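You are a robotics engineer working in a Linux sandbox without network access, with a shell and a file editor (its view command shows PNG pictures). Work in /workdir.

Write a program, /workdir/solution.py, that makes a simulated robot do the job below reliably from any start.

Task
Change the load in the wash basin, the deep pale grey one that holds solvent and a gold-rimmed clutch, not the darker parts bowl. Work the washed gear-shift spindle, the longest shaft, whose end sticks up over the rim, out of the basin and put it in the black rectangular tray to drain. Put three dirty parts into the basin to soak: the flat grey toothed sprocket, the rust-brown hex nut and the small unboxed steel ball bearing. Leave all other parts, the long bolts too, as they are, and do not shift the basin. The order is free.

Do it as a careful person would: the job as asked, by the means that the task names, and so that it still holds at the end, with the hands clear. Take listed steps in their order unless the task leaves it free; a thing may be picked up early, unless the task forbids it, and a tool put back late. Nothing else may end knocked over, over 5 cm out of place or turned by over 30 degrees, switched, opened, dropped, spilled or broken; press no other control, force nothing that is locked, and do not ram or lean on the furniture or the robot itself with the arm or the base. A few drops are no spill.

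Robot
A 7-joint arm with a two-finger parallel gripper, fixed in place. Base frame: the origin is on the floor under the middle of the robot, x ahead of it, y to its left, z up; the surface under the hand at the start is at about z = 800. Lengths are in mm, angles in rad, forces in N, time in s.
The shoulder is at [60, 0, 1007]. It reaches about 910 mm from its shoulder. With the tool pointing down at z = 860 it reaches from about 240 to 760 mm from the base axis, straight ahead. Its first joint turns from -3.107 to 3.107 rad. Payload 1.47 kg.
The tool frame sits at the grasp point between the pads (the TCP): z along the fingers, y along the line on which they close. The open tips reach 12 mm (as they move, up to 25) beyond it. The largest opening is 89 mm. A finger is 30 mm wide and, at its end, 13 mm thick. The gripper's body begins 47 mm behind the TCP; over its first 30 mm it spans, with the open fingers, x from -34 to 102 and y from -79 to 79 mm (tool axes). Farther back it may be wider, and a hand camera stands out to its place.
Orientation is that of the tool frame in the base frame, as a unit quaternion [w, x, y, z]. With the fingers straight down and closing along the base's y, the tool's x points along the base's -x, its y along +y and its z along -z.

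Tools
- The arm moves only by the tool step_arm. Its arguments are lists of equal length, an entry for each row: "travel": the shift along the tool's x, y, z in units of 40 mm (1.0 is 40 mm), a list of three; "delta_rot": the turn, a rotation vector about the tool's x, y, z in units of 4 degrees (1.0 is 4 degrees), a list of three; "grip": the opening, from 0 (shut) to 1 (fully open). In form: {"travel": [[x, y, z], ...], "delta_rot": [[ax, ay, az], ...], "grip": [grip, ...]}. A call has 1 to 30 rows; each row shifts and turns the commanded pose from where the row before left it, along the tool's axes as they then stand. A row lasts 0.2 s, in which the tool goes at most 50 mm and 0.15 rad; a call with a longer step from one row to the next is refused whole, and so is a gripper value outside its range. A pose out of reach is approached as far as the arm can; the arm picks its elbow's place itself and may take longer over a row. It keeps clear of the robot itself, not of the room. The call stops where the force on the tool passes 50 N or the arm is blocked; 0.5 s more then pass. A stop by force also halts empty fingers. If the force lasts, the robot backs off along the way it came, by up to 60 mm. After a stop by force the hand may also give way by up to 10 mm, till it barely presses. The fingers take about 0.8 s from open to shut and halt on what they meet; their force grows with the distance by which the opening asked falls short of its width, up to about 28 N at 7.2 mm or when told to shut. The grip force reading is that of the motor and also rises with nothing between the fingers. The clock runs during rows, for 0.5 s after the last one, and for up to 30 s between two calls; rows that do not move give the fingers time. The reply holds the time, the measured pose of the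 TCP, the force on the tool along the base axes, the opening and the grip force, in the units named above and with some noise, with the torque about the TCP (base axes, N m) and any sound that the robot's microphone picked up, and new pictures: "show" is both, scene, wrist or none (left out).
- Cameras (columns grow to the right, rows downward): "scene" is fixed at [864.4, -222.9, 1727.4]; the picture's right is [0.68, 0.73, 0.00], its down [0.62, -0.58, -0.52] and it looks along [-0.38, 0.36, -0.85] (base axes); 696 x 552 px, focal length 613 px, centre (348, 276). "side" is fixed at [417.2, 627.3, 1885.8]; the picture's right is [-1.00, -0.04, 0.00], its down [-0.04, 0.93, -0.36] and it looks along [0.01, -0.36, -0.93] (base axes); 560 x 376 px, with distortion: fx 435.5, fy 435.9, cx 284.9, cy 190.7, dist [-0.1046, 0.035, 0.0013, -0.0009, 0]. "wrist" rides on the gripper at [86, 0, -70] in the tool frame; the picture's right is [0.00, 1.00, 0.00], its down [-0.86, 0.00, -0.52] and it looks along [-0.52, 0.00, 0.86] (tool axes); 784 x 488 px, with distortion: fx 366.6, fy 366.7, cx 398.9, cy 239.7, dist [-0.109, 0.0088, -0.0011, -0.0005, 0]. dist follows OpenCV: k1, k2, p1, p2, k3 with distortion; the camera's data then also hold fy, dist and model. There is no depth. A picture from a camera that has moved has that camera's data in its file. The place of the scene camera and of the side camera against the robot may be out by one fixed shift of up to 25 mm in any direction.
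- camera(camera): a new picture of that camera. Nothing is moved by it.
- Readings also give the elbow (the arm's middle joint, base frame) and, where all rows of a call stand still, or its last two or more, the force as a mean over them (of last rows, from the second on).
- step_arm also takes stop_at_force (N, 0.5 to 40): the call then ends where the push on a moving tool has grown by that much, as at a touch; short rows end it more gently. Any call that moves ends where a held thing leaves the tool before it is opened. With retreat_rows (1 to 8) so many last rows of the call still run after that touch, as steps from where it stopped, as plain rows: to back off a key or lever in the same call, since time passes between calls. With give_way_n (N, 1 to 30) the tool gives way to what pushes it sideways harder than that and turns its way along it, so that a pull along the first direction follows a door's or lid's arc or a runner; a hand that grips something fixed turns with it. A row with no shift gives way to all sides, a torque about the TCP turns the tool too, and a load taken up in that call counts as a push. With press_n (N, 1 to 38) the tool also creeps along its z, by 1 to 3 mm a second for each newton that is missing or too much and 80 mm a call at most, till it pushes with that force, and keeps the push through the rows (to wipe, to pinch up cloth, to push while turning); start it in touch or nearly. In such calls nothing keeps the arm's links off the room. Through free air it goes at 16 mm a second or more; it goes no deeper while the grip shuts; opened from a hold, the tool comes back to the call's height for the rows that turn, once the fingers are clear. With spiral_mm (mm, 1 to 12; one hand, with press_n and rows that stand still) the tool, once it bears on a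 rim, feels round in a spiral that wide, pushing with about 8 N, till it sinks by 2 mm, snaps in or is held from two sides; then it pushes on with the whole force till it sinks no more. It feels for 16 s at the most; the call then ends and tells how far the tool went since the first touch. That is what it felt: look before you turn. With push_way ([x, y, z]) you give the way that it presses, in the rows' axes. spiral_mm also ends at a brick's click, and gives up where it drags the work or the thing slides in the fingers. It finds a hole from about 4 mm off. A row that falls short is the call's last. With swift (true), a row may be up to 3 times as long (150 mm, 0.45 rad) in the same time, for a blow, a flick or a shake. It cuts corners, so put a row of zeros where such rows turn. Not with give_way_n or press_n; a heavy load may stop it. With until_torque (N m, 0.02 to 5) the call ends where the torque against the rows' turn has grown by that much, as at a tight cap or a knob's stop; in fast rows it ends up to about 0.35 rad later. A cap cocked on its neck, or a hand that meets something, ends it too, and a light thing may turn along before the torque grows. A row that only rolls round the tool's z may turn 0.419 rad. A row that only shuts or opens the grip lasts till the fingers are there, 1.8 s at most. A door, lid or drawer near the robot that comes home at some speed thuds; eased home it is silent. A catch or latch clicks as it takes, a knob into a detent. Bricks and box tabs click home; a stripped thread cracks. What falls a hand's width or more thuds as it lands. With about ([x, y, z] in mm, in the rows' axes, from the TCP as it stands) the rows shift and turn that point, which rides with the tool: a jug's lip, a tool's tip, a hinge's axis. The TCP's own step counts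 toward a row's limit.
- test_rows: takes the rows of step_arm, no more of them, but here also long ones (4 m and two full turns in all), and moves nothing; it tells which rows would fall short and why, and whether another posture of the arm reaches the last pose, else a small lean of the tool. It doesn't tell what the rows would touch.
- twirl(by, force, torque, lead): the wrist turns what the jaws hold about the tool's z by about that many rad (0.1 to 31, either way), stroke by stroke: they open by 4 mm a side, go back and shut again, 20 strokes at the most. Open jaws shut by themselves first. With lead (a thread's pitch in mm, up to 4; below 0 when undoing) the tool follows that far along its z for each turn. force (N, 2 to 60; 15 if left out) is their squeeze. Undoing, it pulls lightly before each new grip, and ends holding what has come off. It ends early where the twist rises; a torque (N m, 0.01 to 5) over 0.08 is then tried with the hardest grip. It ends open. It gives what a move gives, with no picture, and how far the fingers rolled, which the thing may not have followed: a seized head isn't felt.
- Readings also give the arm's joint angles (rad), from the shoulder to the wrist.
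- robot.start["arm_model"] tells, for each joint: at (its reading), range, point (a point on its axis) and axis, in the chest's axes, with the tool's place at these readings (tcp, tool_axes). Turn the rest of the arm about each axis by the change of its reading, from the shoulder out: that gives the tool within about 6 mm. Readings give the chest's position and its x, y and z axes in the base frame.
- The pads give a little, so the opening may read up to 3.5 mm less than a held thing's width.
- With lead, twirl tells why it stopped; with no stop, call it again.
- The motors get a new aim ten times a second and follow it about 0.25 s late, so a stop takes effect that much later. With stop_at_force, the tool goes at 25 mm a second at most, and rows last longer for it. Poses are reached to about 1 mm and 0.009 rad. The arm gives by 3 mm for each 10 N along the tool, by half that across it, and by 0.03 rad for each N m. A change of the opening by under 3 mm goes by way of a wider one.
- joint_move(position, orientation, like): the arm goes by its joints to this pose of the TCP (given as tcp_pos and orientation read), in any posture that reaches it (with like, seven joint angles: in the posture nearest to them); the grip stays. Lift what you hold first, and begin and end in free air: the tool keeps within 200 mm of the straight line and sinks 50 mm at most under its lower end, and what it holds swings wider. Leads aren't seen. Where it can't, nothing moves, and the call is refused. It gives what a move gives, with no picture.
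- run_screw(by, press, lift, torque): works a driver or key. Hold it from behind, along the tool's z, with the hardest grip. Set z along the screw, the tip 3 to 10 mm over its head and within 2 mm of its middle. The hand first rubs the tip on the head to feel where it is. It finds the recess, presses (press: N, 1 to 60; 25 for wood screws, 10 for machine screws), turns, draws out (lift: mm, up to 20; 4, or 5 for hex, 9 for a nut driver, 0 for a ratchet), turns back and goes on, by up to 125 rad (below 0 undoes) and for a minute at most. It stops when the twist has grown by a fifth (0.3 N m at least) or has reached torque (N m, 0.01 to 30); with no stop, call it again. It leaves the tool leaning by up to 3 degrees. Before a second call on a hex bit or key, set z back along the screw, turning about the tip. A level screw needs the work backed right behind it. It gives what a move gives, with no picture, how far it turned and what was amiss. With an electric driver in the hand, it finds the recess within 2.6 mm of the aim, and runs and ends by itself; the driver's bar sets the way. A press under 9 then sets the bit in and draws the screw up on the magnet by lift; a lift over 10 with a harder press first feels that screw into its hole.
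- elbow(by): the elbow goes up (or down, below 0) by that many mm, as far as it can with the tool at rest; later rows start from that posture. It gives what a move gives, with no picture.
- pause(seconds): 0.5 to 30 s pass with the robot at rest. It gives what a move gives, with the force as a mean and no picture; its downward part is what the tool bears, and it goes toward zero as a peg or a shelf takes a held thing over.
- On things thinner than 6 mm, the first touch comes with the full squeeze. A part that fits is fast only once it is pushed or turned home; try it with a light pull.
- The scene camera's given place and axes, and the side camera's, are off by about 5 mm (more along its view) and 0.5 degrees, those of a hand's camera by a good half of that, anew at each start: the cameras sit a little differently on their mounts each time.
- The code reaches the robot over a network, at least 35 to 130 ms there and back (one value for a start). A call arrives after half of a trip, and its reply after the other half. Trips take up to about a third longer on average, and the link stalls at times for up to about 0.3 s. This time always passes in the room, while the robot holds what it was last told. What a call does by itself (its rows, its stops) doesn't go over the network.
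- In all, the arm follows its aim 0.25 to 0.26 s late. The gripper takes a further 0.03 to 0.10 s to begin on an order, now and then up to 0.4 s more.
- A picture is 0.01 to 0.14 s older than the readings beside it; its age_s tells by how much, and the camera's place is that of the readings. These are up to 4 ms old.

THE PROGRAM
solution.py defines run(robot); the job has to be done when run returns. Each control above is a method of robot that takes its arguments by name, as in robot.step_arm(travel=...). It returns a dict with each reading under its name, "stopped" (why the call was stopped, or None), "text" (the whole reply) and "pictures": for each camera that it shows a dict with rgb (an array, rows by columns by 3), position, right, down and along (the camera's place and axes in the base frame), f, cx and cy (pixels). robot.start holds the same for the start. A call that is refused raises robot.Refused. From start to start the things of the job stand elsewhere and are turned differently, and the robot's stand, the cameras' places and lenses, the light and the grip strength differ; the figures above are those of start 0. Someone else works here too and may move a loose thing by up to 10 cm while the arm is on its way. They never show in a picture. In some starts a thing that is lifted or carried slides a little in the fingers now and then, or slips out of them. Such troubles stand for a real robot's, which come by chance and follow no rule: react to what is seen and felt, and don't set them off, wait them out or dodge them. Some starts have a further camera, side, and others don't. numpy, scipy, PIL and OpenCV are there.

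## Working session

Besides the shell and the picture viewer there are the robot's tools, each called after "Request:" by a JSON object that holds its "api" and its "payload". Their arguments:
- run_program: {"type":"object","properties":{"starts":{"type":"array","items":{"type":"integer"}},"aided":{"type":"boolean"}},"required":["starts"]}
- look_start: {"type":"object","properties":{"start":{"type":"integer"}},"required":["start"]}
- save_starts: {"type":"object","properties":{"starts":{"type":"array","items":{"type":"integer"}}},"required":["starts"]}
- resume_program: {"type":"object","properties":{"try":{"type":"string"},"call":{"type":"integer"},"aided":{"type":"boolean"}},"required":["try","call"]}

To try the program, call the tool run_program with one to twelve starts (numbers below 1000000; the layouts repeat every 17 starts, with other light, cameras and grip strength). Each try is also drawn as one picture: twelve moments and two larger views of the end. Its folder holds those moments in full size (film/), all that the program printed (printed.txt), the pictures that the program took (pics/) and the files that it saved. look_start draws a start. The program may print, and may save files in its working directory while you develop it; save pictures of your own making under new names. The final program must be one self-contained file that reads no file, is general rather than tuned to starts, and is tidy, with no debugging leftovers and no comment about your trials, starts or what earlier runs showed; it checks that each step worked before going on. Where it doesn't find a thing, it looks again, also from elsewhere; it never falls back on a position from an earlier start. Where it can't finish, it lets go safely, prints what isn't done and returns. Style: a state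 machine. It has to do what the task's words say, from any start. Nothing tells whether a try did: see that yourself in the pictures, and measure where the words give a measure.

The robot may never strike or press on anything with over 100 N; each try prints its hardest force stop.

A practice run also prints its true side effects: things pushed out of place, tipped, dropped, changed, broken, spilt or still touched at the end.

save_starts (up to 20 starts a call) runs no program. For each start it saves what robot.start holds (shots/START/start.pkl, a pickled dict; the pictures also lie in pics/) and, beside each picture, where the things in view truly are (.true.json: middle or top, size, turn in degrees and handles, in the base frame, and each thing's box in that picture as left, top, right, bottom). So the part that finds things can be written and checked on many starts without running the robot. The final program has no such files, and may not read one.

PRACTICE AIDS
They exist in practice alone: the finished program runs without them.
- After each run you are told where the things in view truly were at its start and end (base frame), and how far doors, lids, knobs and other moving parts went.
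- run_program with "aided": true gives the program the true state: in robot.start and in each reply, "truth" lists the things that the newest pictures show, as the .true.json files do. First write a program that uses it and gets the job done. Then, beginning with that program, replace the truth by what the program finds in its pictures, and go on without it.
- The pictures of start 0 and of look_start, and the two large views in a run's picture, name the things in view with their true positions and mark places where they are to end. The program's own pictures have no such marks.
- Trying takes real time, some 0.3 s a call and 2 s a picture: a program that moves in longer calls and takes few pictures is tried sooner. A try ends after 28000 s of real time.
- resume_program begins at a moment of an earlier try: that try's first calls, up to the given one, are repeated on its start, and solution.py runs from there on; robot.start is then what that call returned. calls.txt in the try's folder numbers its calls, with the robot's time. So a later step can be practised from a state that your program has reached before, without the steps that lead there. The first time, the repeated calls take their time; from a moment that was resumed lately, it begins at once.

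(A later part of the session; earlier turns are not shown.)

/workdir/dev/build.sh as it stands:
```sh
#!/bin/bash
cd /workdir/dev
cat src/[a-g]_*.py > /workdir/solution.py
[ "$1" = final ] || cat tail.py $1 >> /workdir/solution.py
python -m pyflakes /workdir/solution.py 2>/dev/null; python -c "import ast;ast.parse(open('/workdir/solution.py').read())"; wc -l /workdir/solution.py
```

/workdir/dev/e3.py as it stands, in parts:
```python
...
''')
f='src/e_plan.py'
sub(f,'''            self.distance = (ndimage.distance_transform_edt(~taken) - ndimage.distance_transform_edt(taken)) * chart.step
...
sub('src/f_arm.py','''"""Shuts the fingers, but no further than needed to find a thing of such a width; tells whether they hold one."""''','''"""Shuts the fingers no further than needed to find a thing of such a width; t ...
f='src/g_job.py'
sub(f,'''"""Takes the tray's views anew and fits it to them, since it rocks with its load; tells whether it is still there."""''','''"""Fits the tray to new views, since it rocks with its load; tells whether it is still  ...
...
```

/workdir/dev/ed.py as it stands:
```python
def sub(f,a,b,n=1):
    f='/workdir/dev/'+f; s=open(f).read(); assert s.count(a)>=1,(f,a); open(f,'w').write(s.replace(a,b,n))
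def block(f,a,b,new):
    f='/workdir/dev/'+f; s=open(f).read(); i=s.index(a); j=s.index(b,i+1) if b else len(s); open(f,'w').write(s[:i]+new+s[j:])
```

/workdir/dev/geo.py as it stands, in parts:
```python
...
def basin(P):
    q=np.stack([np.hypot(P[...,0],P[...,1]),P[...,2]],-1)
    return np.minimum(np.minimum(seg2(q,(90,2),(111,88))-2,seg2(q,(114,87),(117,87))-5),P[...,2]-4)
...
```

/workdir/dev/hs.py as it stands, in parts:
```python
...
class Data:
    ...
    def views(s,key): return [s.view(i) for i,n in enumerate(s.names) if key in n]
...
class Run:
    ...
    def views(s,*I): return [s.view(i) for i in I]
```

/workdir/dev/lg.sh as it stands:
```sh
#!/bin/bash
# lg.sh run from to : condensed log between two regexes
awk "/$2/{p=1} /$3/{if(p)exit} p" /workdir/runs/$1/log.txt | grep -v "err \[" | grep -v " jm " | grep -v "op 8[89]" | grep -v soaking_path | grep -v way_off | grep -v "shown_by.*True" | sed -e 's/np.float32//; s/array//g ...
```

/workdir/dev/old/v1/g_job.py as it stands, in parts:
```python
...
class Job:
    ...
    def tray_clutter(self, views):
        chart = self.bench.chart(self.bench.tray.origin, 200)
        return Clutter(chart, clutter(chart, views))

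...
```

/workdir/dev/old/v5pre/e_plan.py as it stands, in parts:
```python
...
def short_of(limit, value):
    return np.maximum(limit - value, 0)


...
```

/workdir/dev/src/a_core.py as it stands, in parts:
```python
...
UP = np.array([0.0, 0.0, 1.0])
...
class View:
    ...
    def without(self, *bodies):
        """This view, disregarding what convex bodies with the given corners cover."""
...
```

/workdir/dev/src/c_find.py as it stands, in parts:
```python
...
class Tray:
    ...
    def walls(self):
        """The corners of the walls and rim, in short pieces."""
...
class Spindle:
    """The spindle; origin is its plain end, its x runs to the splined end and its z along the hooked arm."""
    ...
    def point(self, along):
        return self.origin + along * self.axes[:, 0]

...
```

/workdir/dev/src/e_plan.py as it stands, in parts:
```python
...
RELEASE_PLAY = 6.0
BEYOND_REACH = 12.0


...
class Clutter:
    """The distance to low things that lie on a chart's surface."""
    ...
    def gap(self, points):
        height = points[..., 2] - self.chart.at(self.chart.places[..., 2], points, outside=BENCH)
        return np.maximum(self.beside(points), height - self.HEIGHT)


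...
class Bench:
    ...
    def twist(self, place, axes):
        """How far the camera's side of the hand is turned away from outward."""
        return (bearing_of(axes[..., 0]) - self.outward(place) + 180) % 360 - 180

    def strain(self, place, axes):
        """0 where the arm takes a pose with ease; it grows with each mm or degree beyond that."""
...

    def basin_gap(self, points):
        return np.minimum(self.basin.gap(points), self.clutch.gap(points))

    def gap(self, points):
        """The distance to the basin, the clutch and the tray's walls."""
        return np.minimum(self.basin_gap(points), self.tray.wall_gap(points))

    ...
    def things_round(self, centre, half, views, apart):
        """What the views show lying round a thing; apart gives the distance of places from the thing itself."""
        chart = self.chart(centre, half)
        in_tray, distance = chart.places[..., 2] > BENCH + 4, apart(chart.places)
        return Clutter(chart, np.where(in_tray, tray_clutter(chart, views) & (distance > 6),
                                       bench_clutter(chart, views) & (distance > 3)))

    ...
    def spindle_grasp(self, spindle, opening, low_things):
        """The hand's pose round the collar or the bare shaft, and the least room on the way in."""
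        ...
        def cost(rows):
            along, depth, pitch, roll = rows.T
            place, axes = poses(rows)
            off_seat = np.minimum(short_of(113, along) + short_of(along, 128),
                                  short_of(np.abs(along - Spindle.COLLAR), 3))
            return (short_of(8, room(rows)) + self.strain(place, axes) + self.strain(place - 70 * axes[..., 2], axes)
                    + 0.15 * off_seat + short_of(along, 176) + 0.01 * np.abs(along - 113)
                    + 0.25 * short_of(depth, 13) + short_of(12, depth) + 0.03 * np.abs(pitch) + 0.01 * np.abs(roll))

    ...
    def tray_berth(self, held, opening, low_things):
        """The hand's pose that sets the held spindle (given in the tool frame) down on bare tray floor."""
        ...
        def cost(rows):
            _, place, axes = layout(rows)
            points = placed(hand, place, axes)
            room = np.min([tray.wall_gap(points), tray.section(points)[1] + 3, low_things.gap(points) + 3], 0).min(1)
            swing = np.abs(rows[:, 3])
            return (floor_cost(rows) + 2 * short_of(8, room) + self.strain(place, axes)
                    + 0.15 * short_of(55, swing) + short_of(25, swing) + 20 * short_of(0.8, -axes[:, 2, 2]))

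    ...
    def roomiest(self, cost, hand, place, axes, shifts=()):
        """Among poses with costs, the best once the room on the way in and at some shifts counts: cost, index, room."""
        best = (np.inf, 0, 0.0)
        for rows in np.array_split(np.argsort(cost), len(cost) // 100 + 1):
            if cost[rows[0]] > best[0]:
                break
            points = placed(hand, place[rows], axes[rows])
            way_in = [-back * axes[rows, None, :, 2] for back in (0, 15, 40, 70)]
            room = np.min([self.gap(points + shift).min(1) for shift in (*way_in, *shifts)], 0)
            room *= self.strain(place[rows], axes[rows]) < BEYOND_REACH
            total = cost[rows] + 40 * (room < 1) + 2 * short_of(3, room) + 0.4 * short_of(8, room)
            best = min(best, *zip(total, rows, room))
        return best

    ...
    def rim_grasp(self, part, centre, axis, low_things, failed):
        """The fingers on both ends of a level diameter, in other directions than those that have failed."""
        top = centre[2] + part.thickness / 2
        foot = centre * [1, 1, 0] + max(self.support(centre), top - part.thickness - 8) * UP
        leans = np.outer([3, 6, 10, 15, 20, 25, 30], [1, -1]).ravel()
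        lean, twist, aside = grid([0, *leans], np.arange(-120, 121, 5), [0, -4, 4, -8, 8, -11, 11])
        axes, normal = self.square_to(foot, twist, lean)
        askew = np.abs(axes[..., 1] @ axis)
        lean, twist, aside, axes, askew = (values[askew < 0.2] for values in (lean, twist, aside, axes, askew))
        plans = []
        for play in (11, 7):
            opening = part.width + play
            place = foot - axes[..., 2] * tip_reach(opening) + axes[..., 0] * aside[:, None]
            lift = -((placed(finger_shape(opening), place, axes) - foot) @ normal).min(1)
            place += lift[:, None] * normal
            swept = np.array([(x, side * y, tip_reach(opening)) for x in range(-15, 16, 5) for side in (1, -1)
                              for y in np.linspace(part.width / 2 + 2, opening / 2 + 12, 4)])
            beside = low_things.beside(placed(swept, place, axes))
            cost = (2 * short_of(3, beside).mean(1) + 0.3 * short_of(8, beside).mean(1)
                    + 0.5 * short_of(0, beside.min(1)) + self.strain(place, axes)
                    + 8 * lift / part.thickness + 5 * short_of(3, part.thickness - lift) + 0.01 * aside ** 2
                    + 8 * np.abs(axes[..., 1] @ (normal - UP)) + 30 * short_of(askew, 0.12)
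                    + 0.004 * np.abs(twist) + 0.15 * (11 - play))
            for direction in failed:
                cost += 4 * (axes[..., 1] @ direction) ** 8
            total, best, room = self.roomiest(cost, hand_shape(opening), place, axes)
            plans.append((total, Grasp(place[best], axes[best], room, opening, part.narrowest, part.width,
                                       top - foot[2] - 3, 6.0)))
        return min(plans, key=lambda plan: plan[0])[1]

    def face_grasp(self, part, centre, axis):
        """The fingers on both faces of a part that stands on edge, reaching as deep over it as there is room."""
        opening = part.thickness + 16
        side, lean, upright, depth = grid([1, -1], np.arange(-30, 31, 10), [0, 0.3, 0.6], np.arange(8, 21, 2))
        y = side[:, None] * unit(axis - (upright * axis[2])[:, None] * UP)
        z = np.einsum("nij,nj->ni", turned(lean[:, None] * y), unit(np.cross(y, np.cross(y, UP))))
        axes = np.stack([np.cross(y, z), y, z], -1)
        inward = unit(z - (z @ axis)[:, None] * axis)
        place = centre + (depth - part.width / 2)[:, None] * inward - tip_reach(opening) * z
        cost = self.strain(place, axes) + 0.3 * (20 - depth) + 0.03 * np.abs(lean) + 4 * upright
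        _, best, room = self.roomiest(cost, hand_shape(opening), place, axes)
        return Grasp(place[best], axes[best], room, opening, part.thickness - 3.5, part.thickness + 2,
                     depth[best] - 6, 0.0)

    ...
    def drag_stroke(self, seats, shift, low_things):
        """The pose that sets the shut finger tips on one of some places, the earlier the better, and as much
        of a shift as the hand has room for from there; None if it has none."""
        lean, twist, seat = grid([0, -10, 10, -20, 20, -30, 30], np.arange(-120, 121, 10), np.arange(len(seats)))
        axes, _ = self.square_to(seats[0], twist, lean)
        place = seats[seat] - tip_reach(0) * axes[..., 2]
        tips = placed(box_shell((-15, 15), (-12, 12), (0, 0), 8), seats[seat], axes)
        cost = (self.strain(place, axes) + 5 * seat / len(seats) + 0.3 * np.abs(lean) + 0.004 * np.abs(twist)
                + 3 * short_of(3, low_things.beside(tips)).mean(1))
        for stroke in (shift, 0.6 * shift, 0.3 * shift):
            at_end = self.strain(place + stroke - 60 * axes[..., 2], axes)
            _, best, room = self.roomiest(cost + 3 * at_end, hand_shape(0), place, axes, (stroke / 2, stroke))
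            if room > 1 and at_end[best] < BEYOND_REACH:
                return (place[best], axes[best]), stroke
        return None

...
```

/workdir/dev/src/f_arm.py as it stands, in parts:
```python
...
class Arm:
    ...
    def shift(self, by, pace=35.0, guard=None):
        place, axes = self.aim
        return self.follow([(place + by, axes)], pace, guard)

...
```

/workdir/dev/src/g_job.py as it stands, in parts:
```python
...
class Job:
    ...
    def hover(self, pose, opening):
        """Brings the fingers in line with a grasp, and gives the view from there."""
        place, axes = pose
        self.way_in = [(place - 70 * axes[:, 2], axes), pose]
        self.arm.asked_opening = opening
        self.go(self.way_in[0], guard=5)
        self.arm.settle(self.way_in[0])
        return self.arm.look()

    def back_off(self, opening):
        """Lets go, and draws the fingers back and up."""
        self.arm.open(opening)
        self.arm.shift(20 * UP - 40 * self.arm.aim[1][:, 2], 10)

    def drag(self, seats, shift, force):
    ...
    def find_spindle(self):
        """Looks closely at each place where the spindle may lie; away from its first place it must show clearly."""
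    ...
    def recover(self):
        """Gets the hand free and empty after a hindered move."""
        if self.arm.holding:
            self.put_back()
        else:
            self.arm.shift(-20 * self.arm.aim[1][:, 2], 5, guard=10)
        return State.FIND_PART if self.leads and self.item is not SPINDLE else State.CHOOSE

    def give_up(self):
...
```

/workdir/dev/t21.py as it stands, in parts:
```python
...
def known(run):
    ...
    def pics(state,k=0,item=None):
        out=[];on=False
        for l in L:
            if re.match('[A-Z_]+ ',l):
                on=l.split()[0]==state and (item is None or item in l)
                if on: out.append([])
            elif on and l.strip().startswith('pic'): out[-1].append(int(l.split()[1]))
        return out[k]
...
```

Request:
{"api": "run_program", "payload": {"starts": [55,56,57,58,59,60,61,62]}}

```text
start 55: the program ran to its end; ended at 518 s after 242 calls; force stops 0; side effects: none; picture: runs/027_start55/film.png
truly, at the start (base frame, mm): gear-shift spindle middle [842.0, 255.0, 847.0], turned 50.0 degrees; drain tray middle [492.0, 400.0, 833.0], turned 180.0 degrees; front sprocket middle [451.0, 353.0, 812.0], turned -178.0 degrees; wash basin middle [804.0, 255.0, 846.0], turned 90.0 degrees; rusty nut middle [445.0, 269.0, 814.0], turned -178.0 degrees; worn ball bearing middle [319.0, 193.0, 804.0], turned 78.0 degrees; worn ball bearing inner race middle [319.0, 193.0, 804.0], turned to 0.0 degrees (shut 0.0, open 360.0); sprocket cover middle [468.0, 100.0, 825.0], turned 90.0 degrees; flat screwdriver middle [225.0, -100.0, 815.0], turned 92.0 degrees
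truly, at the end (base frame, mm): gear-shift spindle middle [525.0, 428.0, 817.0], turned 112.0 degrees; drain tray middle [493.0, 400.0, 833.0], turned 180.0 degrees; front sprocket middle [769.0, 211.0, 808.0], turned -96.0 degrees; wash basin middle [804.0, 255.0, 846.0], turned 90.0 degrees; rusty nut middle [855.0, 265.0, 810.0], turned 78.0 degrees; worn ball bearing middle [815.0, 221.0, 808.0], turned 157.0 degrees; sprocket cover middle [468.0, 100.0, 825.0], turned 90.0 degrees; clutch cover middle [510.0, -152.0, 842.0], turned 90.0 degrees; flat screwdriver middle [225.0, -100.0, 815.0], turned 92.0 degrees; kick-start lever middle [647.0, 101.0, 815.0], turned 90.0 degrees; oil-filter rotor cover middle [695.0, -207.0, 875.0], turned 93.0 degrees; kick-start lever boss middle [634.0, 214.0, 811.0], turned to -0.0 degrees (shut 0.0, open -95.0)
truly, parts that move: worn ball bearing inner race turns from 0 (shut) to 360 (open) degrees: 0 at the start, 0 to 0 on the way, 0 at the end; kick-start lever boss turns from 0 (shut) to -95 (open) degrees: -0 at the start, -0 to -0 on the way, -0 at the end; degreaser bottle trigger turns from 0 (shut) to 20 (open) degrees: -0 at the start, -0 to -0 on the way, -0 at the end; caliper slider slides from 0 (shut) to 150 (open) mm: -0 at the start, -0 to -0 on the way, -0 at the end; bearing box lid turns from 0 (shut) to 150 (open) degrees: -0 at the start, -0 to -0 on the way, -0 at the end; bearing box lid turns from 0 (shut) to 150 (open) degrees: -0 at the start, -0 to -0 on the way, -0 at the end; bearing box lid turns from 0 (shut) to 150 (open) degrees: -0 at the start, -0 to -0 on the way, -0 at the end

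start 56: the program ran to its end; ended at 411 s after 192 calls; force stops 0; side effects: none; picture: runs/027_start56/film.png
truly, at the start (base frame, mm): gear-shift spindle middle [842.0, 155.0, 847.0], turned 50.0 degrees; drain tray middle [492.0, 300.0, 833.0], turned 180.0 degrees; front sprocket middle [451.0, 254.0, 812.0], turned -178.0 degrees; wash basin middle [804.0, 156.0, 846.0], turned 90.0 degrees; rusty nut middle [444.0, 170.0, 814.0], turned -178.0 degrees; worn ball bearing middle [309.0, 49.0, 804.0], turned 173.0 degrees; long flange bolt middle [502.0, 246.0, 816.0], turned -51.0 degrees; long flange bolt middle [417.0, 334.0, 811.0], turned -110.0 degrees; long flange bolt middle [562.0, 347.0, 820.0], turned -156.0 degrees; long flange bolt middle [433.0, 411.0, 812.0], turned -92.0 degrees; kick-start lever boss middle [634.0, 114.0, 811.0], turned to -0.0 degrees (shut 0.0, open -95.0); sprocket cover middle [468.0, 1.0, 825.0], turned 90.0 degrees; clutch bolt middle [755.0, 175.0, 862.0], turned 136.0 degrees; rubber mallet middle [260.0, 320.0, 829.0], turned 94.0 degrees; clutch lifter plate middle [772.0, 191.0, 861.0], turned 136.0 degrees; clutch bolt middle [785.0, 178.0, 876.0], turned 136.0 degrees
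truly, at the end (base frame, mm): gear-shift spindle middle [526.0, 331.0, 817.0], turned 113.0 degrees; drain tray middle [493.0, 301.0, 833.0], turned 180.0 degrees; front sprocket middle [779.0, 117.0, 809.0], turned -139.0 degrees; wash basin middle [804.0, 156.0, 846.0], turned 90.0 degrees; rusty nut middle [728.0, 142.0, 810.0], turned 126.0 degrees; worn ball bearing middle [854.0, 177.0, 808.0], turned 161.0 degrees; sprocket cover middle [468.0, 1.0, 825.0], turned 90.0 degrees; clutch cover middle [510.0, -252.0, 842.0], turned 90.0 degrees; long flange bolt middle [502.0, 247.0, 818.0], turned -51.0 degrees; kick-start lever boss middle [634.0, 114.0, 811.0], turned to -0.0 degrees (shut 0.0, open -95.0); kick-start lever middle [647.0, 1.0, 815.0], turned 90.0 degrees; flat screwdriver middle [225.0, -200.0, 815.0], turned 92.0 degrees
truly, parts that move: kick-start lever boss turns from 0 (shut) to -95 (open) degrees: -0 at the start, -0 to -0 on the way, -0 at the end; worn ball bearing inner race turns from 0 (shut) to 360 (open) degrees: 0 at the start, 0 to 0 on the way, 0 at the end; caliper slider slides from 0 (shut) to 150 (open) mm: -0 at the start, -0 to -0 on the way, -0 at the end; bearing box lid turns from 0 (shut) to 150 (open) degrees: -0 at the start, -0 to -0 on the way, -0 at the end; bearing box lid turns from 0 (shut) to 150 (open) degrees: -0 at the start, -0 to -0 on the way, -0 at the end; bearing box lid turns from 0 (shut) to 150 (open) degrees: -0 at the start, -0 to -0 on the way, -0 at the end; degreaser bottle trigger turns from 0 (shut) to 20 (open) degrees: -0 at the start, -0 to -0 on the way, -0 at the end

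start 57: the program ran to its end; ended at 408 s after 193 calls; force stops 0; side effects: none; picture: runs/027_start57/film.png
truly, at the start (base frame, mm): gear-shift spindle middle [842.0, 205.0, 847.0], turned 50.0 degrees; drain tray middle [492.0, 350.0, 833.0], turned 180.0 degrees; front sprocket middle [451.0, 304.0, 812.0], turned -178.0 degrees; wash basin middle [804.0, 206.0, 846.0], turned 90.0 degrees; rusty nut middle [444.0, 220.0, 814.0], turned -178.0 degrees; worn ball bearing middle [222.0, 114.0, 804.0], turned 93.0 degrees; clutch cover middle [510.0, -202.0, 842.0], turned 90.0 degrees; sprocket cover middle [468.0, 51.0, 825.0], turned 90.0 degrees; oil-filter rotor cover middle [695.0, -257.0, 875.0], turned 93.0 degrees; flat screwdriver middle [225.0, -150.0, 815.0], turned 92.0 degrees; oil pump middle [708.0, -179.0, 822.0], turned 40.0 degrees
truly, at the end (base frame, mm): gear-shift spindle middle [528.0, 384.0, 817.0], turned 113.0 degrees; drain tray middle [493.0, 351.0, 833.0], turned 180.0 degrees; front sprocket middle [773.0, 162.0, 809.0], turned -101.0 degrees; wash basin middle [804.0, 206.0, 846.0], turned 90.0 degrees; rusty nut middle [728.0, 194.0, 810.0], turned 94.0 degrees; worn ball bearing middle [853.0, 229.0, 813.0], turned 68.0 degrees; sprocket cover middle [468.0, 51.0, 825.0], turned 90.0 degrees; clutch cover middle [510.0, -202.0, 842.0], turned 90.0 degrees; flat screwdriver middle [225.0, -150.0, 815.0], turned 92.0 degrees; kick-start lever middle [647.0, 51.0, 815.0], turned 90.0 degrees; kick-start lever boss middle [634.0, 164.0, 811.0], turned to 0.0 degrees (shut 0.0, open -95.0); long flange bolt middle [502.0, 297.0, 818.0], turned -51.0 degrees
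truly, parts that move: worn ball bearing inner race turns from 0 (shut) to 360 (open) degrees: 0 at the start, 0 to 0 on the way, 0 at the end; kick-start lever boss turns from 0 (shut) to -95 (open) degrees: -0 at the start, -0 to -0 on the way, 0 at the end; degreaser bottle trigger turns from 0 (shut) to 20 (open) degrees: -0 at the start, -0 to -0 on the way, -0 at the end; caliper slider slides from 0 (shut) to 150 (open) mm: -0 at the start, -0 to -0 on the way, -0 at the end; bearing box lid turns from 0 (shut) to 150 (open) degrees: -0 at the start, -0 to -0 on the way, -0 at the end; bearing box lid turns from 0 (shut) to 150 (open) degrees: -0 at the start, -0 to -0 on the way, -0 at the end; bearing box lid turns from 0 (shut) to 150 (open) degrees: -0 at the start, -0 to -0 on the way, -0 at the end

start 58: the program ran to its end; ended at 573 s after 262 calls; force stops 0; side effects: none; picture: runs/027_start58/film.png
truly, at the start (base frame, mm): gear-shift spindle middle [842.0, 205.0, 847.0], turned 50.0 degrees; drain tray middle [492.0, 350.0, 833.0], turned 180.0 degrees; front sprocket middle [451.0, 304.0, 812.0], turned -178.0 degrees; wash basin middle [804.0, 206.0, 846.0], turned 90.0 degrees; rusty nut middle [444.0, 220.0, 814.0], turned -178.0 degrees; worn ball bearing middle [241.0, 122.0, 804.0], turned 28.0 degrees; sprocket cover middle [468.0, 51.0, 825.0], turned 90.0 degrees; worn ball bearing inner race middle [241.0, 122.0, 804.0], turned to 0.0 degrees (shut 0.0, open 360.0); long flange bolt middle [502.0, 296.0, 816.0], turned -51.0 degrees; long flange bolt middle [417.0, 384.0, 811.0], turned -110.0 degrees; kick-start lever boss middle [634.0, 164.0, 811.0], turned to -0.0 degrees (shut 0.0, open -95.0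); long flange bolt middle [562.0, 397.0, 820.0], turned -156.0 degrees; kick-start lever middle [647.0, 51.0, 815.0], turned 90.0 degrees; clutch cover middle [510.0, -202.0, 842.0], turned 90.0 degrees; long flange bolt middle [433.0, 461.0, 812.0], turned -92.0 degrees
truly, at the end (base frame, mm): gear-shift spindle middle [526.0, 381.0, 817.0], turned 113.0 degrees; drain tray middle [493.0, 351.0, 833.0], turned 180.0 degrees; front sprocket middle [780.0, 167.0, 809.0], turned -112.0 degrees; wash basin middle [804.0, 206.0, 846.0], turned 90.0 degrees; rusty nut middle [729.0, 191.0, 810.0], turned 65.0 degrees; worn ball bearing middle [853.0, 233.0, 813.0], turned -18.0 degrees; sprocket cover middle [468.0, 51.0, 825.0], turned 90.0 degrees; clutch cover middle [510.0, -202.0, 842.0], turned 90.0 degrees; flat screwdriver middle [225.0, -150.0, 815.0], turned 92.0 degrees; kick-start lever middle [647.0, 51.0, 815.0], turned 90.0 degrees; kick-start lever boss middle [634.0, 164.0, 811.0], turned to 0.0 degrees (shut 0.0, open -95.0); long flange bolt middle [502.0, 297.0, 818.0], turned -51.0 degrees
truly, parts that move: worn ball bearing inner race turns from 0 (shut) to 360 (open) degrees: 0 at the start, 0 to 0.3 on the way, 0.3 at the end; kick-start lever boss turns from 0 (shut) to -95 (open) degrees: -0 at the start, -0 to -0 on the way, 0 at the end; bearing box lid turns from 0 (shut) to 150 (open) degrees: -0 at the start, -0 to -0 on the way, -0 at the end; bearing box lid turns from 0 (shut) to 150 (open) degrees: -0 at the start, -0 to -0 on the way, -0 at the end; degreaser bottle trigger turns from 0 (shut) to 20 (open) degrees: -0 at the start, -0 to -0 on the way, -0 at the end; caliper slider slides from 0 (shut) to 150 (open) mm: -0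 at the start, -0 to -0 on the way, -0 at the end; bearing box lid turns from 0 (shut) to 150 (open) degrees: -0 at the start, -0 to -0 on the way, -0 at the end

start 59: the program ran to its end; ended at 402 s after 192 calls; force stops 0; side effects: none; picture: runs/027_start59/film.png
truly, at the start (base frame, mm): gear-shift spindle middle [842.0, 255.0, 847.0], turned 50.0 degrees; drain tray middle [492.0, 400.0, 833.0], turned 180.0 degrees; front sprocket middle [451.0, 353.0, 812.0], turned -178.0 degrees; wash basin middle [804.0, 255.0, 846.0], turned 90.0 degrees; rusty nut middle [445.0, 269.0, 814.0], turned -178.0 degrees; worn ball bearing middle [316.0, 59.0, 804.0], turned 58.0 degrees; rubber mallet middle [260.0, 420.0, 829.0], turned 94.0 degrees; long flange bolt middle [417.0, 434.0, 811.0], turned -110.0 degrees; long flange bolt middle [433.0, 511.0, 812.0], turned -92.0 degrees
truly, at the end (base frame, mm): gear-shift spindle middle [523.0, 428.0, 817.0], turned 113.0 degrees; drain tray middle [493.0, 400.0, 833.0], turned 180.0 degrees; front sprocket middle [778.0, 211.0, 808.0], turned -121.0 degrees; wash basin middle [804.0, 255.0, 846.0], turned 90.0 degrees; rusty nut middle [860.0, 280.0, 814.0], turned 92.0 degrees; worn ball bearing middle [735.0, 234.0, 808.0], turned 54.0 degrees; sprocket cover middle [468.0, 100.0, 825.0], turned 90.0 degrees; clutch cover middle [510.0, -152.0, 842.0], turned 90.0 degrees; flat screwdriver middle [225.0, -100.0, 815.0], turned 92.0 degrees; kick-start lever middle [647.0, 101.0, 815.0], turned 90.0 degrees; oil-filter rotor cover middle [695.0, -207.0, 875.0], turned 93.0 degrees; kick-start lever boss middle [634.0, 214.0, 811.0], turned to -0.0 degrees (shut 0.0, open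 -95.0)
truly, parts that move: worn ball bearing inner race turns from 0 (shut) to 360 (open) degrees: 0 at the start, 0 to 0 on the way, 0 at the end; kick-start lever boss turns from 0 (shut) to -95 (open) degrees: -0 at the start, -0 to -0 on the way, -0 at the end; degreaser bottle trigger turns from 0 (shut) to 20 (open) degrees: -0 at the start, -0 to -0 on the way, -0 at the end; caliper slider slides from 0 (shut) to 150 (open) mm: -0 at the start, -0 to -0 on the way, -0 at the end; bearing box lid turns from 0 (shut) to 150 (open) degrees: -0 at the start, -0 to -0 on the way, -0 at the end; bearing box lid turns from 0 (shut) to 150 (open) degrees: -0 at the start, -0 to -0 on the way, -0 at the end; bearing box lid turns from 0 (shut) to 150 (open) degrees: -0 at the start, -0 to -0 on the way, -0 at the end

start 60: the program ran to its end; ended at 665 s after 308 calls; force stops 0; side effects: none; picture: runs/027_start60/film.png
truly, at the start (base frame, mm): gear-shift spindle middle [842.0, 255.0, 847.0], turned 50.0 degrees; drain tray middle [492.0, 400.0, 833.0], turned 180.0 degrees; front sprocket middle [451.0, 354.0, 812.0], turned -178.0 degrees; wash basin middle [804.0, 256.0, 846.0], turned 90.0 degrees; rusty nut middle [444.0, 270.0, 814.0], turned -178.0 degrees; worn ball bearing middle [222.0, 79.0, 804.0], turned 70.0 degrees; clutch cover middle [510.0, -152.0, 842.0], turned 90.0 degrees; flat screwdriver middle [225.0, -100.0, 815.0], turned 92.0 degrees; sprocket cover middle [468.0, 101.0, 825.0], turned 90.0 degrees; worn ball bearing inner race middle [222.0, 79.0, 804.0], turned to 0.0 degrees (shut 0.0, open 360.0)
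truly, at the end (base frame, mm): gear-shift spindle middle [527.0, 437.0, 817.0], turned 123.0 degrees; drain tray middle [493.0, 401.0, 833.0], turned 180.0 degrees; front sprocket middle [774.0, 210.0, 809.0], turned -124.0 degrees; wash basin middle [804.0, 256.0, 846.0], turned 90.0 degrees; rusty nut middle [825.0, 228.0, 816.0], turned 9.0 degrees; worn ball bearing middle [855.0, 275.0, 808.0], turned -68.0 degrees; sprocket cover middle [468.0, 101.0, 825.0], turned 90.0 degrees; clutch cover middle [510.0, -152.0, 842.0], turned 90.0 degrees; flat screwdriver middle [225.0, -100.0, 815.0], turned 92.0 degrees; kick-start lever middle [646.0, 101.0, 815.0], turned 90.0 degrees; oil-filter rotor cover middle [695.0, -207.0, 875.0], turned 93.0 degrees; kick-start lever boss middle [634.0, 214.0, 811.0], turned to -0.0 degrees (shut 0.0, open -95.0)
truly, parts that move: worn ball bearing inner race turns from 0 (shut) to 360 (open) degrees: 0 at the start, 0 to 0 on the way, 0 at the end; kick-start lever boss turns from 0 (shut) to -95 (open) degrees: -0 at the start, -0 to -0 on the way, -0 at the end; degreaser bottle trigger turns from 0 (shut) to 20 (open) degrees: -0 at the start, -0 to -0 on the way, -0 at the end; caliper slider slides from 0 (shut) to 150 (open) mm: -0 at the start, -0 to -0 on the way, -0 at the end; bearing box lid turns from 0 (shut) to 150 (open) degrees: -0 at the start, -0 to -0 on the way, -0 at the end; bearing box lid turns from 0 (shut) to 150 (open) degrees: -0 at the start, -0 to -0 on the way, -0 at the end; bearing box lid turns from 0 (shut) to 150 (open) degrees: -0 at the start, -0 to -0 on the way, -0 at the end; tester contact finger turns from 0 (shut) to 110 (open) degrees: 110 at the start, 110 to 110 on the way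, 110 at the end

start 61: the program ran to its end; ended at 407 s after 193 calls; force stops 0; side effects: none; picture: runs/027_start61/film.png
truly, at the start (base frame, mm): gear-shift spindle middle [842.0, 205.0, 847.0], turned 50.0 degrees; drain tray middle [492.0, 350.0, 833.0], turned 180.0 degrees; front sprocket middle [451.0, 304.0, 812.0], turned -178.0 degrees; wash basin middle [804.0, 206.0, 846.0], turned 90.0 degrees; rusty nut middle [444.0, 220.0, 814.0], turned -178.0 degrees; worn ball bearing middle [292.0, 154.0, 804.0], turned -40.0 degrees; clutch cover middle [510.0, -202.0, 842.0], turned 90.0 degrees; sprocket cover middle [468.0, 51.0, 825.0], turned 90.0 degrees; flat screwdriver middle [225.0, -150.0, 815.0], turned 92.0 degrees
truly, at the end (base frame, mm): gear-shift spindle middle [525.0, 379.0, 817.0], turned 114.0 degrees; drain tray middle [493.0, 351.0, 833.0], turned 180.0 degrees; front sprocket middle [773.0, 172.0, 809.0], turned -91.0 degrees; wash basin middle [804.0, 206.0, 846.0], turned 90.0 degrees; rusty nut middle [790.0, 131.0, 810.0], turned -176.0 degrees; worn ball bearing middle [854.0, 225.0, 808.0], turned -93.0 degrees; sprocket cover middle [468.0, 51.0, 825.0], turned 90.0 degrees; clutch cover middle [510.0, -202.0, 842.0], turned 90.0 degrees; flat screwdriver middle [225.0, -150.0, 815.0], turned 92.0 degrees; kick-start lever middle [647.0, 51.0, 815.0], turned 90.0 degrees; kick-start lever boss middle [634.0, 164.0, 811.0], turned to -0.0 degrees (shut 0.0, open -95.0); long flange bolt middle [502.0, 297.0, 818.0], turned -51.0 degrees
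truly, parts that move: worn ball bearing inner race turns from 0 (shut) to 360 (open) degrees: 0 at the start, 0 to 0 on the way, 0 at the end; kick-start lever boss turns from 0 (shut) to -95 (open) degrees: -0 at the start, -0 to -0 on the way, -0 at the end; degreaser bottle trigger turns from 0 (shut) to 20 (open) degrees: -0 at the start, -0 to -0 on the way, -0 at the end; caliper slider slides from 0 (shut) to 150 (open) mm: -0 at the start, -0 to -0 on the way, -0 at the end; bearing box lid turns from 0 (shut) to 150 (open) degrees: -0 at the start, -0 to -0 on the way, -0 at the end; bearing box lid turns from 0 (shut) to 150 (open) degrees: -0 at the start, -0 to -0 on the way, -0 at the end; bearing box lid turns from 0 (shut) to 150 (open) degrees: -0 at the start, -0 to -0 on the way, -0 at the end

start 62: the program ran to its end; ended at 409 s after 195 calls; force stops 0; side effects: none; picture: runs/027_start62/film.png
truly, at the start (base frame, mm): gear-shift spindle middle [892.0, 205.0, 847.0], turned 50.0 degrees; drain tray middle [542.0, 350.0, 833.0], turned 180.0 degrees; front sprocket middle [501.0, 304.0, 812.0], turned -178.0 degrees; wash basin middle [854.0, 206.0, 846.0], turned 90.0 degrees; rusty nut middle [494.0, 220.0, 814.0], turned -178.0 degrees; worn ball bearing middle [355.0, 5.0, 804.0], turned 167.0 degrees; long flange bolt middle [552.0, 296.0, 816.0], turned -51.0 degrees; long flange bolt middle [467.0, 384.0, 811.0], turned -110.0 degrees; long flange bolt middle [483.0, 462.0, 812.0], turned -92.0 degrees; long flange bolt middle [612.0, 397.0, 820.0], turned -156.0 degrees; sprocket cover middle [518.0, 51.0, 825.0], turned 90.0 degrees; rubber mallet middle [310.0, 370.0, 829.0], turned 94.0 degrees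; kick-start lever boss middle [684.0, 164.0, 811.0], turned to -0.0 degrees (shut 0.0, open -95.0); worn ball bearing inner race middle [355.0, 5.0, 804.0], turned to 0.0 degrees (shut 0.0, open 360.0)
truly, at the end (base frame, mm): gear-shift spindle middle [548.0, 345.0, 818.0], turned 123.0 degrees; drain tray middle [543.0, 351.0, 833.0], turned 180.0 degrees; front sprocket middle [829.0, 162.0, 809.0], turned -141.0 degrees; wash basin middle [854.0, 206.0, 846.0], turned 90.0 degrees; rusty nut middle [913.0, 228.0, 810.0], turned 107.0 degrees; worn ball bearing middle [786.0, 183.0, 808.0], turned -172.0 degrees; sprocket cover middle [518.0, 51.0, 825.0], turned 90.0 degrees; clutch cover middle [560.0, -202.0, 842.0], turned 90.0 degrees; flat screwdriver middle [275.0, -150.0, 815.0], turned 92.0 degrees; kick-start lever middle [697.0, 51.0, 815.0], turned 90.0 degrees
truly, parts that move: kick-start lever boss turns from 0 (shut) to -95 (open) degrees: -0 at the start, -0 to -0 on the way, 0 at the end; worn ball bearing inner race turns from 0 (shut) to 360 (open) degrees: 0 at the start, 0 to 0 on the way, 0 at the end; degreaser bottle trigger turns from 0 (shut) to 20 (open) degrees: -0 at the start, -0 to -0 on the way, -0 at the end; caliper slider slides from 0 (shut) to 150 (open) mm: -0 at the start, -0 to -0 on the way, -0 at the end; bearing box lid turns from 0 (shut) to 150 (open) degrees: -0 at the start, -0 to -0 on the way, -0 at the end; bearing box lid turns from 0 (shut) to 150 (open) degrees: -0 at the start, -0 to -0 on the way, -0 at the end; bearing box lid turns from 0 (shut) to 150 (open) degrees: -0 at the start, -0 to -0 on the way, -0 at the end
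Not done: the spindle was not seen to end in the tray.
```

```bash
cd /workdir/dev; python sumy.py 027; ./lg.sh 027_start62 "^CHOOSE" "^GRASP_PART" 220 | head -60
```

```text
027_start55 SURVEY G:spin f G:spr h59 SLIP@CARRY[448.4,353.1,935.5] f G:spr h59 f G:bal h48 f G:hex h41 SLIP@CARRY[445.0,273.9,934.2] f G:hex h38
027_start56 SURVEY G:spin f G:spr h63 f G:bal h40 f G:hex h63
027_start57 SURVEY G:spin f G:spr h60 touch@RELEASE f G:bal h42 f G:hex h61
027_start58 SURVEY G:spin f G:spr h59 touch@RELEASE f G:bal h68 SLIP@CARRY[325.7,133.1,925.1] f f G:bal h68 f f G:bal h39 f G:hex h62 SLIP@CARRY[443.2,224.1,939.2] f G:hex h63
027_start59 SURVEY G:spin f G:spr h61 f G:bal h68 f G:hex h41
027_start60 SURVEY G:spin SLIP@LIFT_[853.0,297.1,949.9] G:spin f G:spr h61 touch@RELEASE f G:bal h71 SLIP@CARRY[312.2,105.2,932.4] f G:bal h68 f G:hex h61 SLIP@CARRY[444.9,273.4,935.7] f SEARCH_PART f G:hex h82 f G:hex h54
027_start61 SURVEY G:spin f G:spr h58 touch@RELEASE f G:bal h67 f G:hex h42
027_start62 SURVEY G:spin REACH@LAY_SPINDLE RECOVER REACH@RECOVER RECOVER REACH@RECOVER RECOVER REACH@RECOVER RECOVER REACH@RECOVER RECOVER REACH@RECOVER RECOVER REACH@RECOVER RECOVER REACH@RECOVER RECOVER REACH@RECOVER RECOVER REACH@RECOVER RECOVER REACH@RECOVER RECOVER REACH@RECOVER RECOVER REACH@RECOVER GIVE_UP f G:spr h61 f G:bal h67 f G:hex h58
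CHOOSE 61.8 spindle
FIND_SPINDLE 61.8 spindle
 find_spindle [9.3] Spindle(origin=([815.75, 124.8 , 812.27]), axes=([[ 0.58, 0.62, 0.53], [ 0.7 , -0.71, 0.06], [ 0.41, 0.33, -0.85]])) 
GRASP_SPINDLE 61.8 spindle
 spindle_grasp [10.6] [907.82 243.45 894.01] [ 0.72 0.31 -0.62] 5.5843817088345755
 tray_berth [2.5] [542.45 400.07 854.63] [-0.56 0.23 -0.8 ]
 . 38 step9 95.0 [855.9, 222.0, 950.6] F [0.1, 0.2, 0.2] op 30.7  
 . 39 step3g5 96.2 [857.1, 220.7, 937.3] F [1.0, 0.7, 0.2] op 30.7  
 pic 12 likeness [0.1] 0.36
 . 42 step18g4 101.5 [908.3, 244.6, 893.4] F [0.3, 0.5, -0.4] op 30.7  
 . 43 step1 102.7 [908.4, 244.2, 893.9] F [-0.5, -0.9, 0.2] op 16.8  
 . 44 step1 103.5 [908.4, 244.2, 893.9] F [-0.6, 0.4, 0.7] op 16.8  
LIFT_SPINDLE 103.5 spindle
 . 45 step26g6 109.3 [892.5, 247.0, 977.4] F [-0.8, -0.3, -2.6] op 16.8  
LAY_SPINDLE 109.3 spindle
 . 46 step25 114.9 [517.0, 380.7, 1001.2] F [0.0, -0.5, -1.8] op 16.8  
 pic 13 . 49 step28g6 122.1 [542.4, 401.7, 868.1] F [0.1, -0.1, -2.1] op 16.8  
 . 50 step15g2 123.6 [542.0, 401.3, 861.3] F [0.1, -0.5, -2.8] op 16.8  STOP 4: guard
 . 51 step1 124.8 [542.0, 401.4, 861.6] F [0.1, -0.8, 0.5] op 33.8  
 . 52 step6 126.0 [548.7, 397.1, 881.0] F [-0.4, 0.7, -0.1] op 33.8  out of reach, approached as far as the arm can: row 3 (row 3: the arm is stretched; short by 8.0 mm and 0.0 rad)
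RECOVER 126.0 spindle
 . 53 step4g10 127.0 [549.5, 393.8, 883.8] F [-1.0, 0.2, 0.5] op 33.8  out of reach, approached as far as the arm can: row 2 (row 2: the arm is stretched; short by 7.0 mm and 0.0 rad)
RECOVER 127.0 spindle
 . 54 step4g10 127.8 [550.2, 393.2, 884.8] F [-0.2, 0.4, 0.0] op 33.8  out of reach, approached as far as the arm can: row 1 (row 1: the arm is stretched; short by 3.0 mm and 0.0 rad)
RECOVER 127.8 spindle
 . 55 step4g10 128.8 [550.0, 392.0, 886.9] F [-0.8, 0.0, -0.1] op 33.8  out of reach, approached as far as the arm can: row 1 (row 1: the arm is stretched; short by 3.0 mm and 0.0 rad)
RECOVER 128.8 spindle
 . 56 step5g10 129.8 [551.6, 390.4, 890.7] F [-0.8, 0.3, 0.4] op 33.8  out of reach, approached as far as the arm can: row 2 (row 2: the arm is stretched; short by 4.0 mm and 0.0 rad)
RECOVER 129.8 spindle
 . 57 step4g10 130.6 [552.1, 389.3, 891.4] F [0.8, 0.0, 1.0] op 33.8  out of reach, approached as far as the arm can: row 1 (row 1: the arm is stretched; short by 4.0 mm and 0.0 rad)
RECOVER 130.6 spindle
 . 58 step4g10 131.6 [552.3, 386.5, 893.8] F [0.1, 0.3, -0.7] op 33.8  out of reach, approached as far as the arm can: row 2 (row 2: the arm is stretched; short by 7.0 mm and 0.0 rad)
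RECOVER 131.6 spindle
 . 59 step4g10 132.4 [553.1, 384.9, 896.2] F [0.0, 0.2, -0.1] op 33.8  out of reach, approached as far as the arm can: row 1 (row 1: the arm is stretched; short by 4.0 mm and 0.0 rad)
RECOVER 132.4 spindle
 . 60 step4g10 133.9 [554.7, 381.3, 901.2] F [0.5, -0.5, -0.4] op 33.8  out of reach, approached as far as the arm can: row 3 (row 3: the arm is stretched; short by 7.0 mm and 0.0 rad)
RECOVER 133.9 spindle
 . 61 step4g10 134.9 [555.2, 378.6, 904.7] F [-0.3, -0.3, 0.2] op 33.8  out of reach, approached as far as the arm can: row 2 (row 2: the arm is stretched; short by 7.0 mm and 0.0 rad)
RECOVER 134.9 spindle
 . 62 step5g10 135.9 [555.2, 377.2, 907.1] F [1.2, 0.3, 0.1] op 33.8  out of reach, approached as far as the arm can: row 2 (row 2: the arm is stretched; short by 5.0 mm and 0.0 rad)
RECOVER 135.9 spindle
 . 63 step5g10 137.0 [556.3, 375.5, 910.4] F [0.6, -0.5, 0.0] op 33.8  out of reach, approached as far as the arm can: row 2 (row 2: the arm is stretched; short by 4.0 mm and 0.0 rad)
RECOVER 137.0 spindle
 . 64 step4g10 138.0 [557.2, 373.2, 915.8] F [-0.5, 0.0, -0.1] op 33.8  out of reach, approached as far as the arm can: row 2 (row 2: the arm is stretched; short by 3.0 mm and 0.0 rad)
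GIVE_UP 138.0 spindle
FIND_BASIN 138.0 sprocket
 pic 14 pic 15 pic 16 refit [1.0] [853.9 204.85 800. ] [853.74 204.87 800. ] 0.6
 find_clutch [0.6] Clutch(centre=([821.94, 239.64, 858.78]), axis=([-0.42, 0.38, 0.82])) 
CHOOSE 149.7 sprocket
 part_leads [10.1] [([499.56, 304.77, 813. ]), ([297.58, 579.71, 813. ]), ([621.57, 98.97, 813. ]), ([1002.42, -158.72, 813. ])] 
FIND_PART 149.7 sprocket
 pic 17 pic 18 pic 19 refit [2.0] [543.68 348.17 808.7 ] [543.71 348.43 808.88] [-0.07 0. 1. ] 0.69
 pic 20 pic 21 locate_part [2.1] ((0.7474854), ([501.07, 302.76, 816.73])) 
```

```bash
cd /workdir/dev; cat > e4.py <<'EOF'
from ed import *
f='src/e_plan.py'
sub(f,'''    def basin_gap(self, points):''','''    def way_strain(self, place, axes):
        """The most strain on the straight way in to a pose, or out of it."""
        return np.maximum(self.strain(place, axes), self.strain(place - STAND_OFF * axes[..., 2], axes))

    def basin_gap(self, points):''')
sub(f,'''BEYOND_REACH = 12.0
''','''STAND_OFF = 70.0
BEYOND_REACH = 12.0
''')
sub(f,'''            return (short_of(8, room(rows)) + self.strain(place, axes) + self.strain(place - 70 * axes[..., 2], axes)
                    + 0.15''','''            return (short_of(8, room(rows)) + self.strain(place, axes)
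                    + self.strain(place - STAND_OFF * axes[..., 2], axes)
                    + 0.15''')
sub(f,"2 * short_of(8, room) + self.strain(place, axes)\n","2 * short_of(8, room) + self.way_strain(place, axes)\n")
sub(f,"for back in (0, 15, 40, 70)]","for back in (0, 15, 40, STAND_OFF)]")
sub(f,"room *= self.strain(place[rows], axes[rows]) < BEYOND_REACH","room *= self.way_strain(place[rows], axes[rows]) < BEYOND_REACH")
sub(f,"beside.min(1)) + self.strain(place, axes)","beside.min(1)) + self.way_strain(place, axes)")
sub(f,"cost = self.strain(place, axes) + 0.3 * (20 - depth)","cost = self.way_strain(place, axes) + 0.3 * (20 - depth)")
sub(f,"cost = (self.strain(place, axes) + 5 * seat","cost = (self.way_strain(place, axes) + 5 * seat")
sub(f,"at_end = self.strain(place + stroke - 60 * axes[..., 2], axes)","at_end = self.way_strain(place + stroke, axes)")
f='src/g_job.py'
sub(f,"[(place - 70 * axes[:, 2], axes), pose]","[(place - STAND_OFF * axes[:, 2], axes), pose]")
sub(f,'''        else:
            self.arm.shift(-20 * self.arm.aim[1][:, 2], 5, guard=10)
''','''        else:
            with contextlib.suppress(Hindered):
                self.arm.shift(-20 * self.arm.aim[1][:, 2], 5, guard=10)
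''')
sub(f,'''        self.arm.shift(20 * UP - 40 * self.arm.aim[1][:, 2], 10)
''','''        with contextlib.suppress(Hindered):
            self.arm.shift(20 * UP - 40 * self.arm.aim[1][:, 2], 10)
''')
EOF
python e4.py; cat > t72.py <<'EOF'
from t21 import *
import sys
for run in sys.argv[1:]:
    R=known(run); b=R.b
    V=R.views(*R.pics('FIND_BASIN')); sp=find_spindle([v.without(*b.tray.walls()) for v in V],b.basin.origin,130,b.support,0.34)
    th=b.things_round(sp.point(115),170,V,lambda p: sp.gap(p)-3)
    place,axes,room=b.spindle_grasp(sp,30,th)
    held=Spindle((sp.origin-place)@axes,axes.T@sp.axes)
    chart=b.chart(b.tray.origin,200)
    p,a=b.tray_berth(held,34,Clutter(chart,tray_clutter(chart,R.views(*R.pics('FIND_TRAY')))))
    print(run,'grasp',place,axes[:,2],'room %.1f strain %.1f %.1f'%(room,b.strain(place,axes),b.strain(place-70*axes[:,2],axes)),'berth',p,a[:,2],'%.1f %.1f %.1f'%(b.strain(p,a),b.way_strain(p,a),b.strain(p+20*UP-40*a[:,2],a)),'tw %.0f'%b.twist(p,a))
    print('    was',[l.strip()[:90] for l in R.L if 'tray_berth' in l][:1])
EOF
ls ../runs | grep -E "start(11|28|45|62|113)$"; python t72.py 027_start62 023_start47 027_start55 $(ls ../runs | grep -E "(019|016)_start(28|45)$")
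```

```text
005_start11
008_start11
013_start28
016_start45
019_start45
024_start113
027_start62
027_start62 grasp [907.73 243.52 894.06] [ 0.72  0.31 -0.62] room 5.6 strain 0.0 0.0 berth [530.11 414.03 854.67] [ 0.22  0.63 -0.74] 0.0 0.0 0.0 tw 89
    was ['tray_berth [2.5] [542.45 400.07 854.63] [-0.56  0.23 -0.8 ]']
023_start47 grasp [859.72 194.12 892.97] [ 0.53  0.07 -0.84] room 8.0 strain 0.0 0.0 berth [479.53 368.34 851.18] [ 0.48  0.31 -0.82] 0.0 0.0 0.0 tw 74
    was ['tray_berth [2.3] [478.19 371.26 851.07] [ 0.48  0.31 -0.82]']
027_start55 grasp [859.48 292.01 894.82] [ 0.58  0.19 -0.79] room 8.0 strain 0.0 0.0 berth [479.76 468.5  851.19] [ 0.39  0.4  -0.83] 0.0 0.0 0.0 tw 71
    was ['tray_berth [2.8] [480.96 468.16 851.56] [ 0.43  0.39 -0.81]']
016_start45 grasp [905.19 245.44 895.91] [ 0.74  0.2  -0.64] room 4.6 strain 0.0 0.0 berth [527.87 413.95 859.21] [ 0.23  0.57 -0.79] 0.0 0.0 0.0 tw 86
    was ['tray_berth [2.3] [580.54 309.31 860.  ] [ 0.73 -0.15 -0.67]']
019_start45 grasp [905.09 245.04 896.21] [ 0.74  0.19 -0.64] room 4.5 strain 0.0 0.0 berth [528.38 413.14 859.42] [ 0.23  0.56 -0.79] 0.0 0.0 0.0 tw 85
    was ['tray_berth [2.1] [524.25 415.25 853.92] [ 0.34  0.67 -0.66]']
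```

```bash
cd /workdir/dev; ./build.sh;  awk 'length>120{print FILENAME":"FNR": "length": "$0}' src/*.py
```

```text
2058 /workdir/solution.py
```

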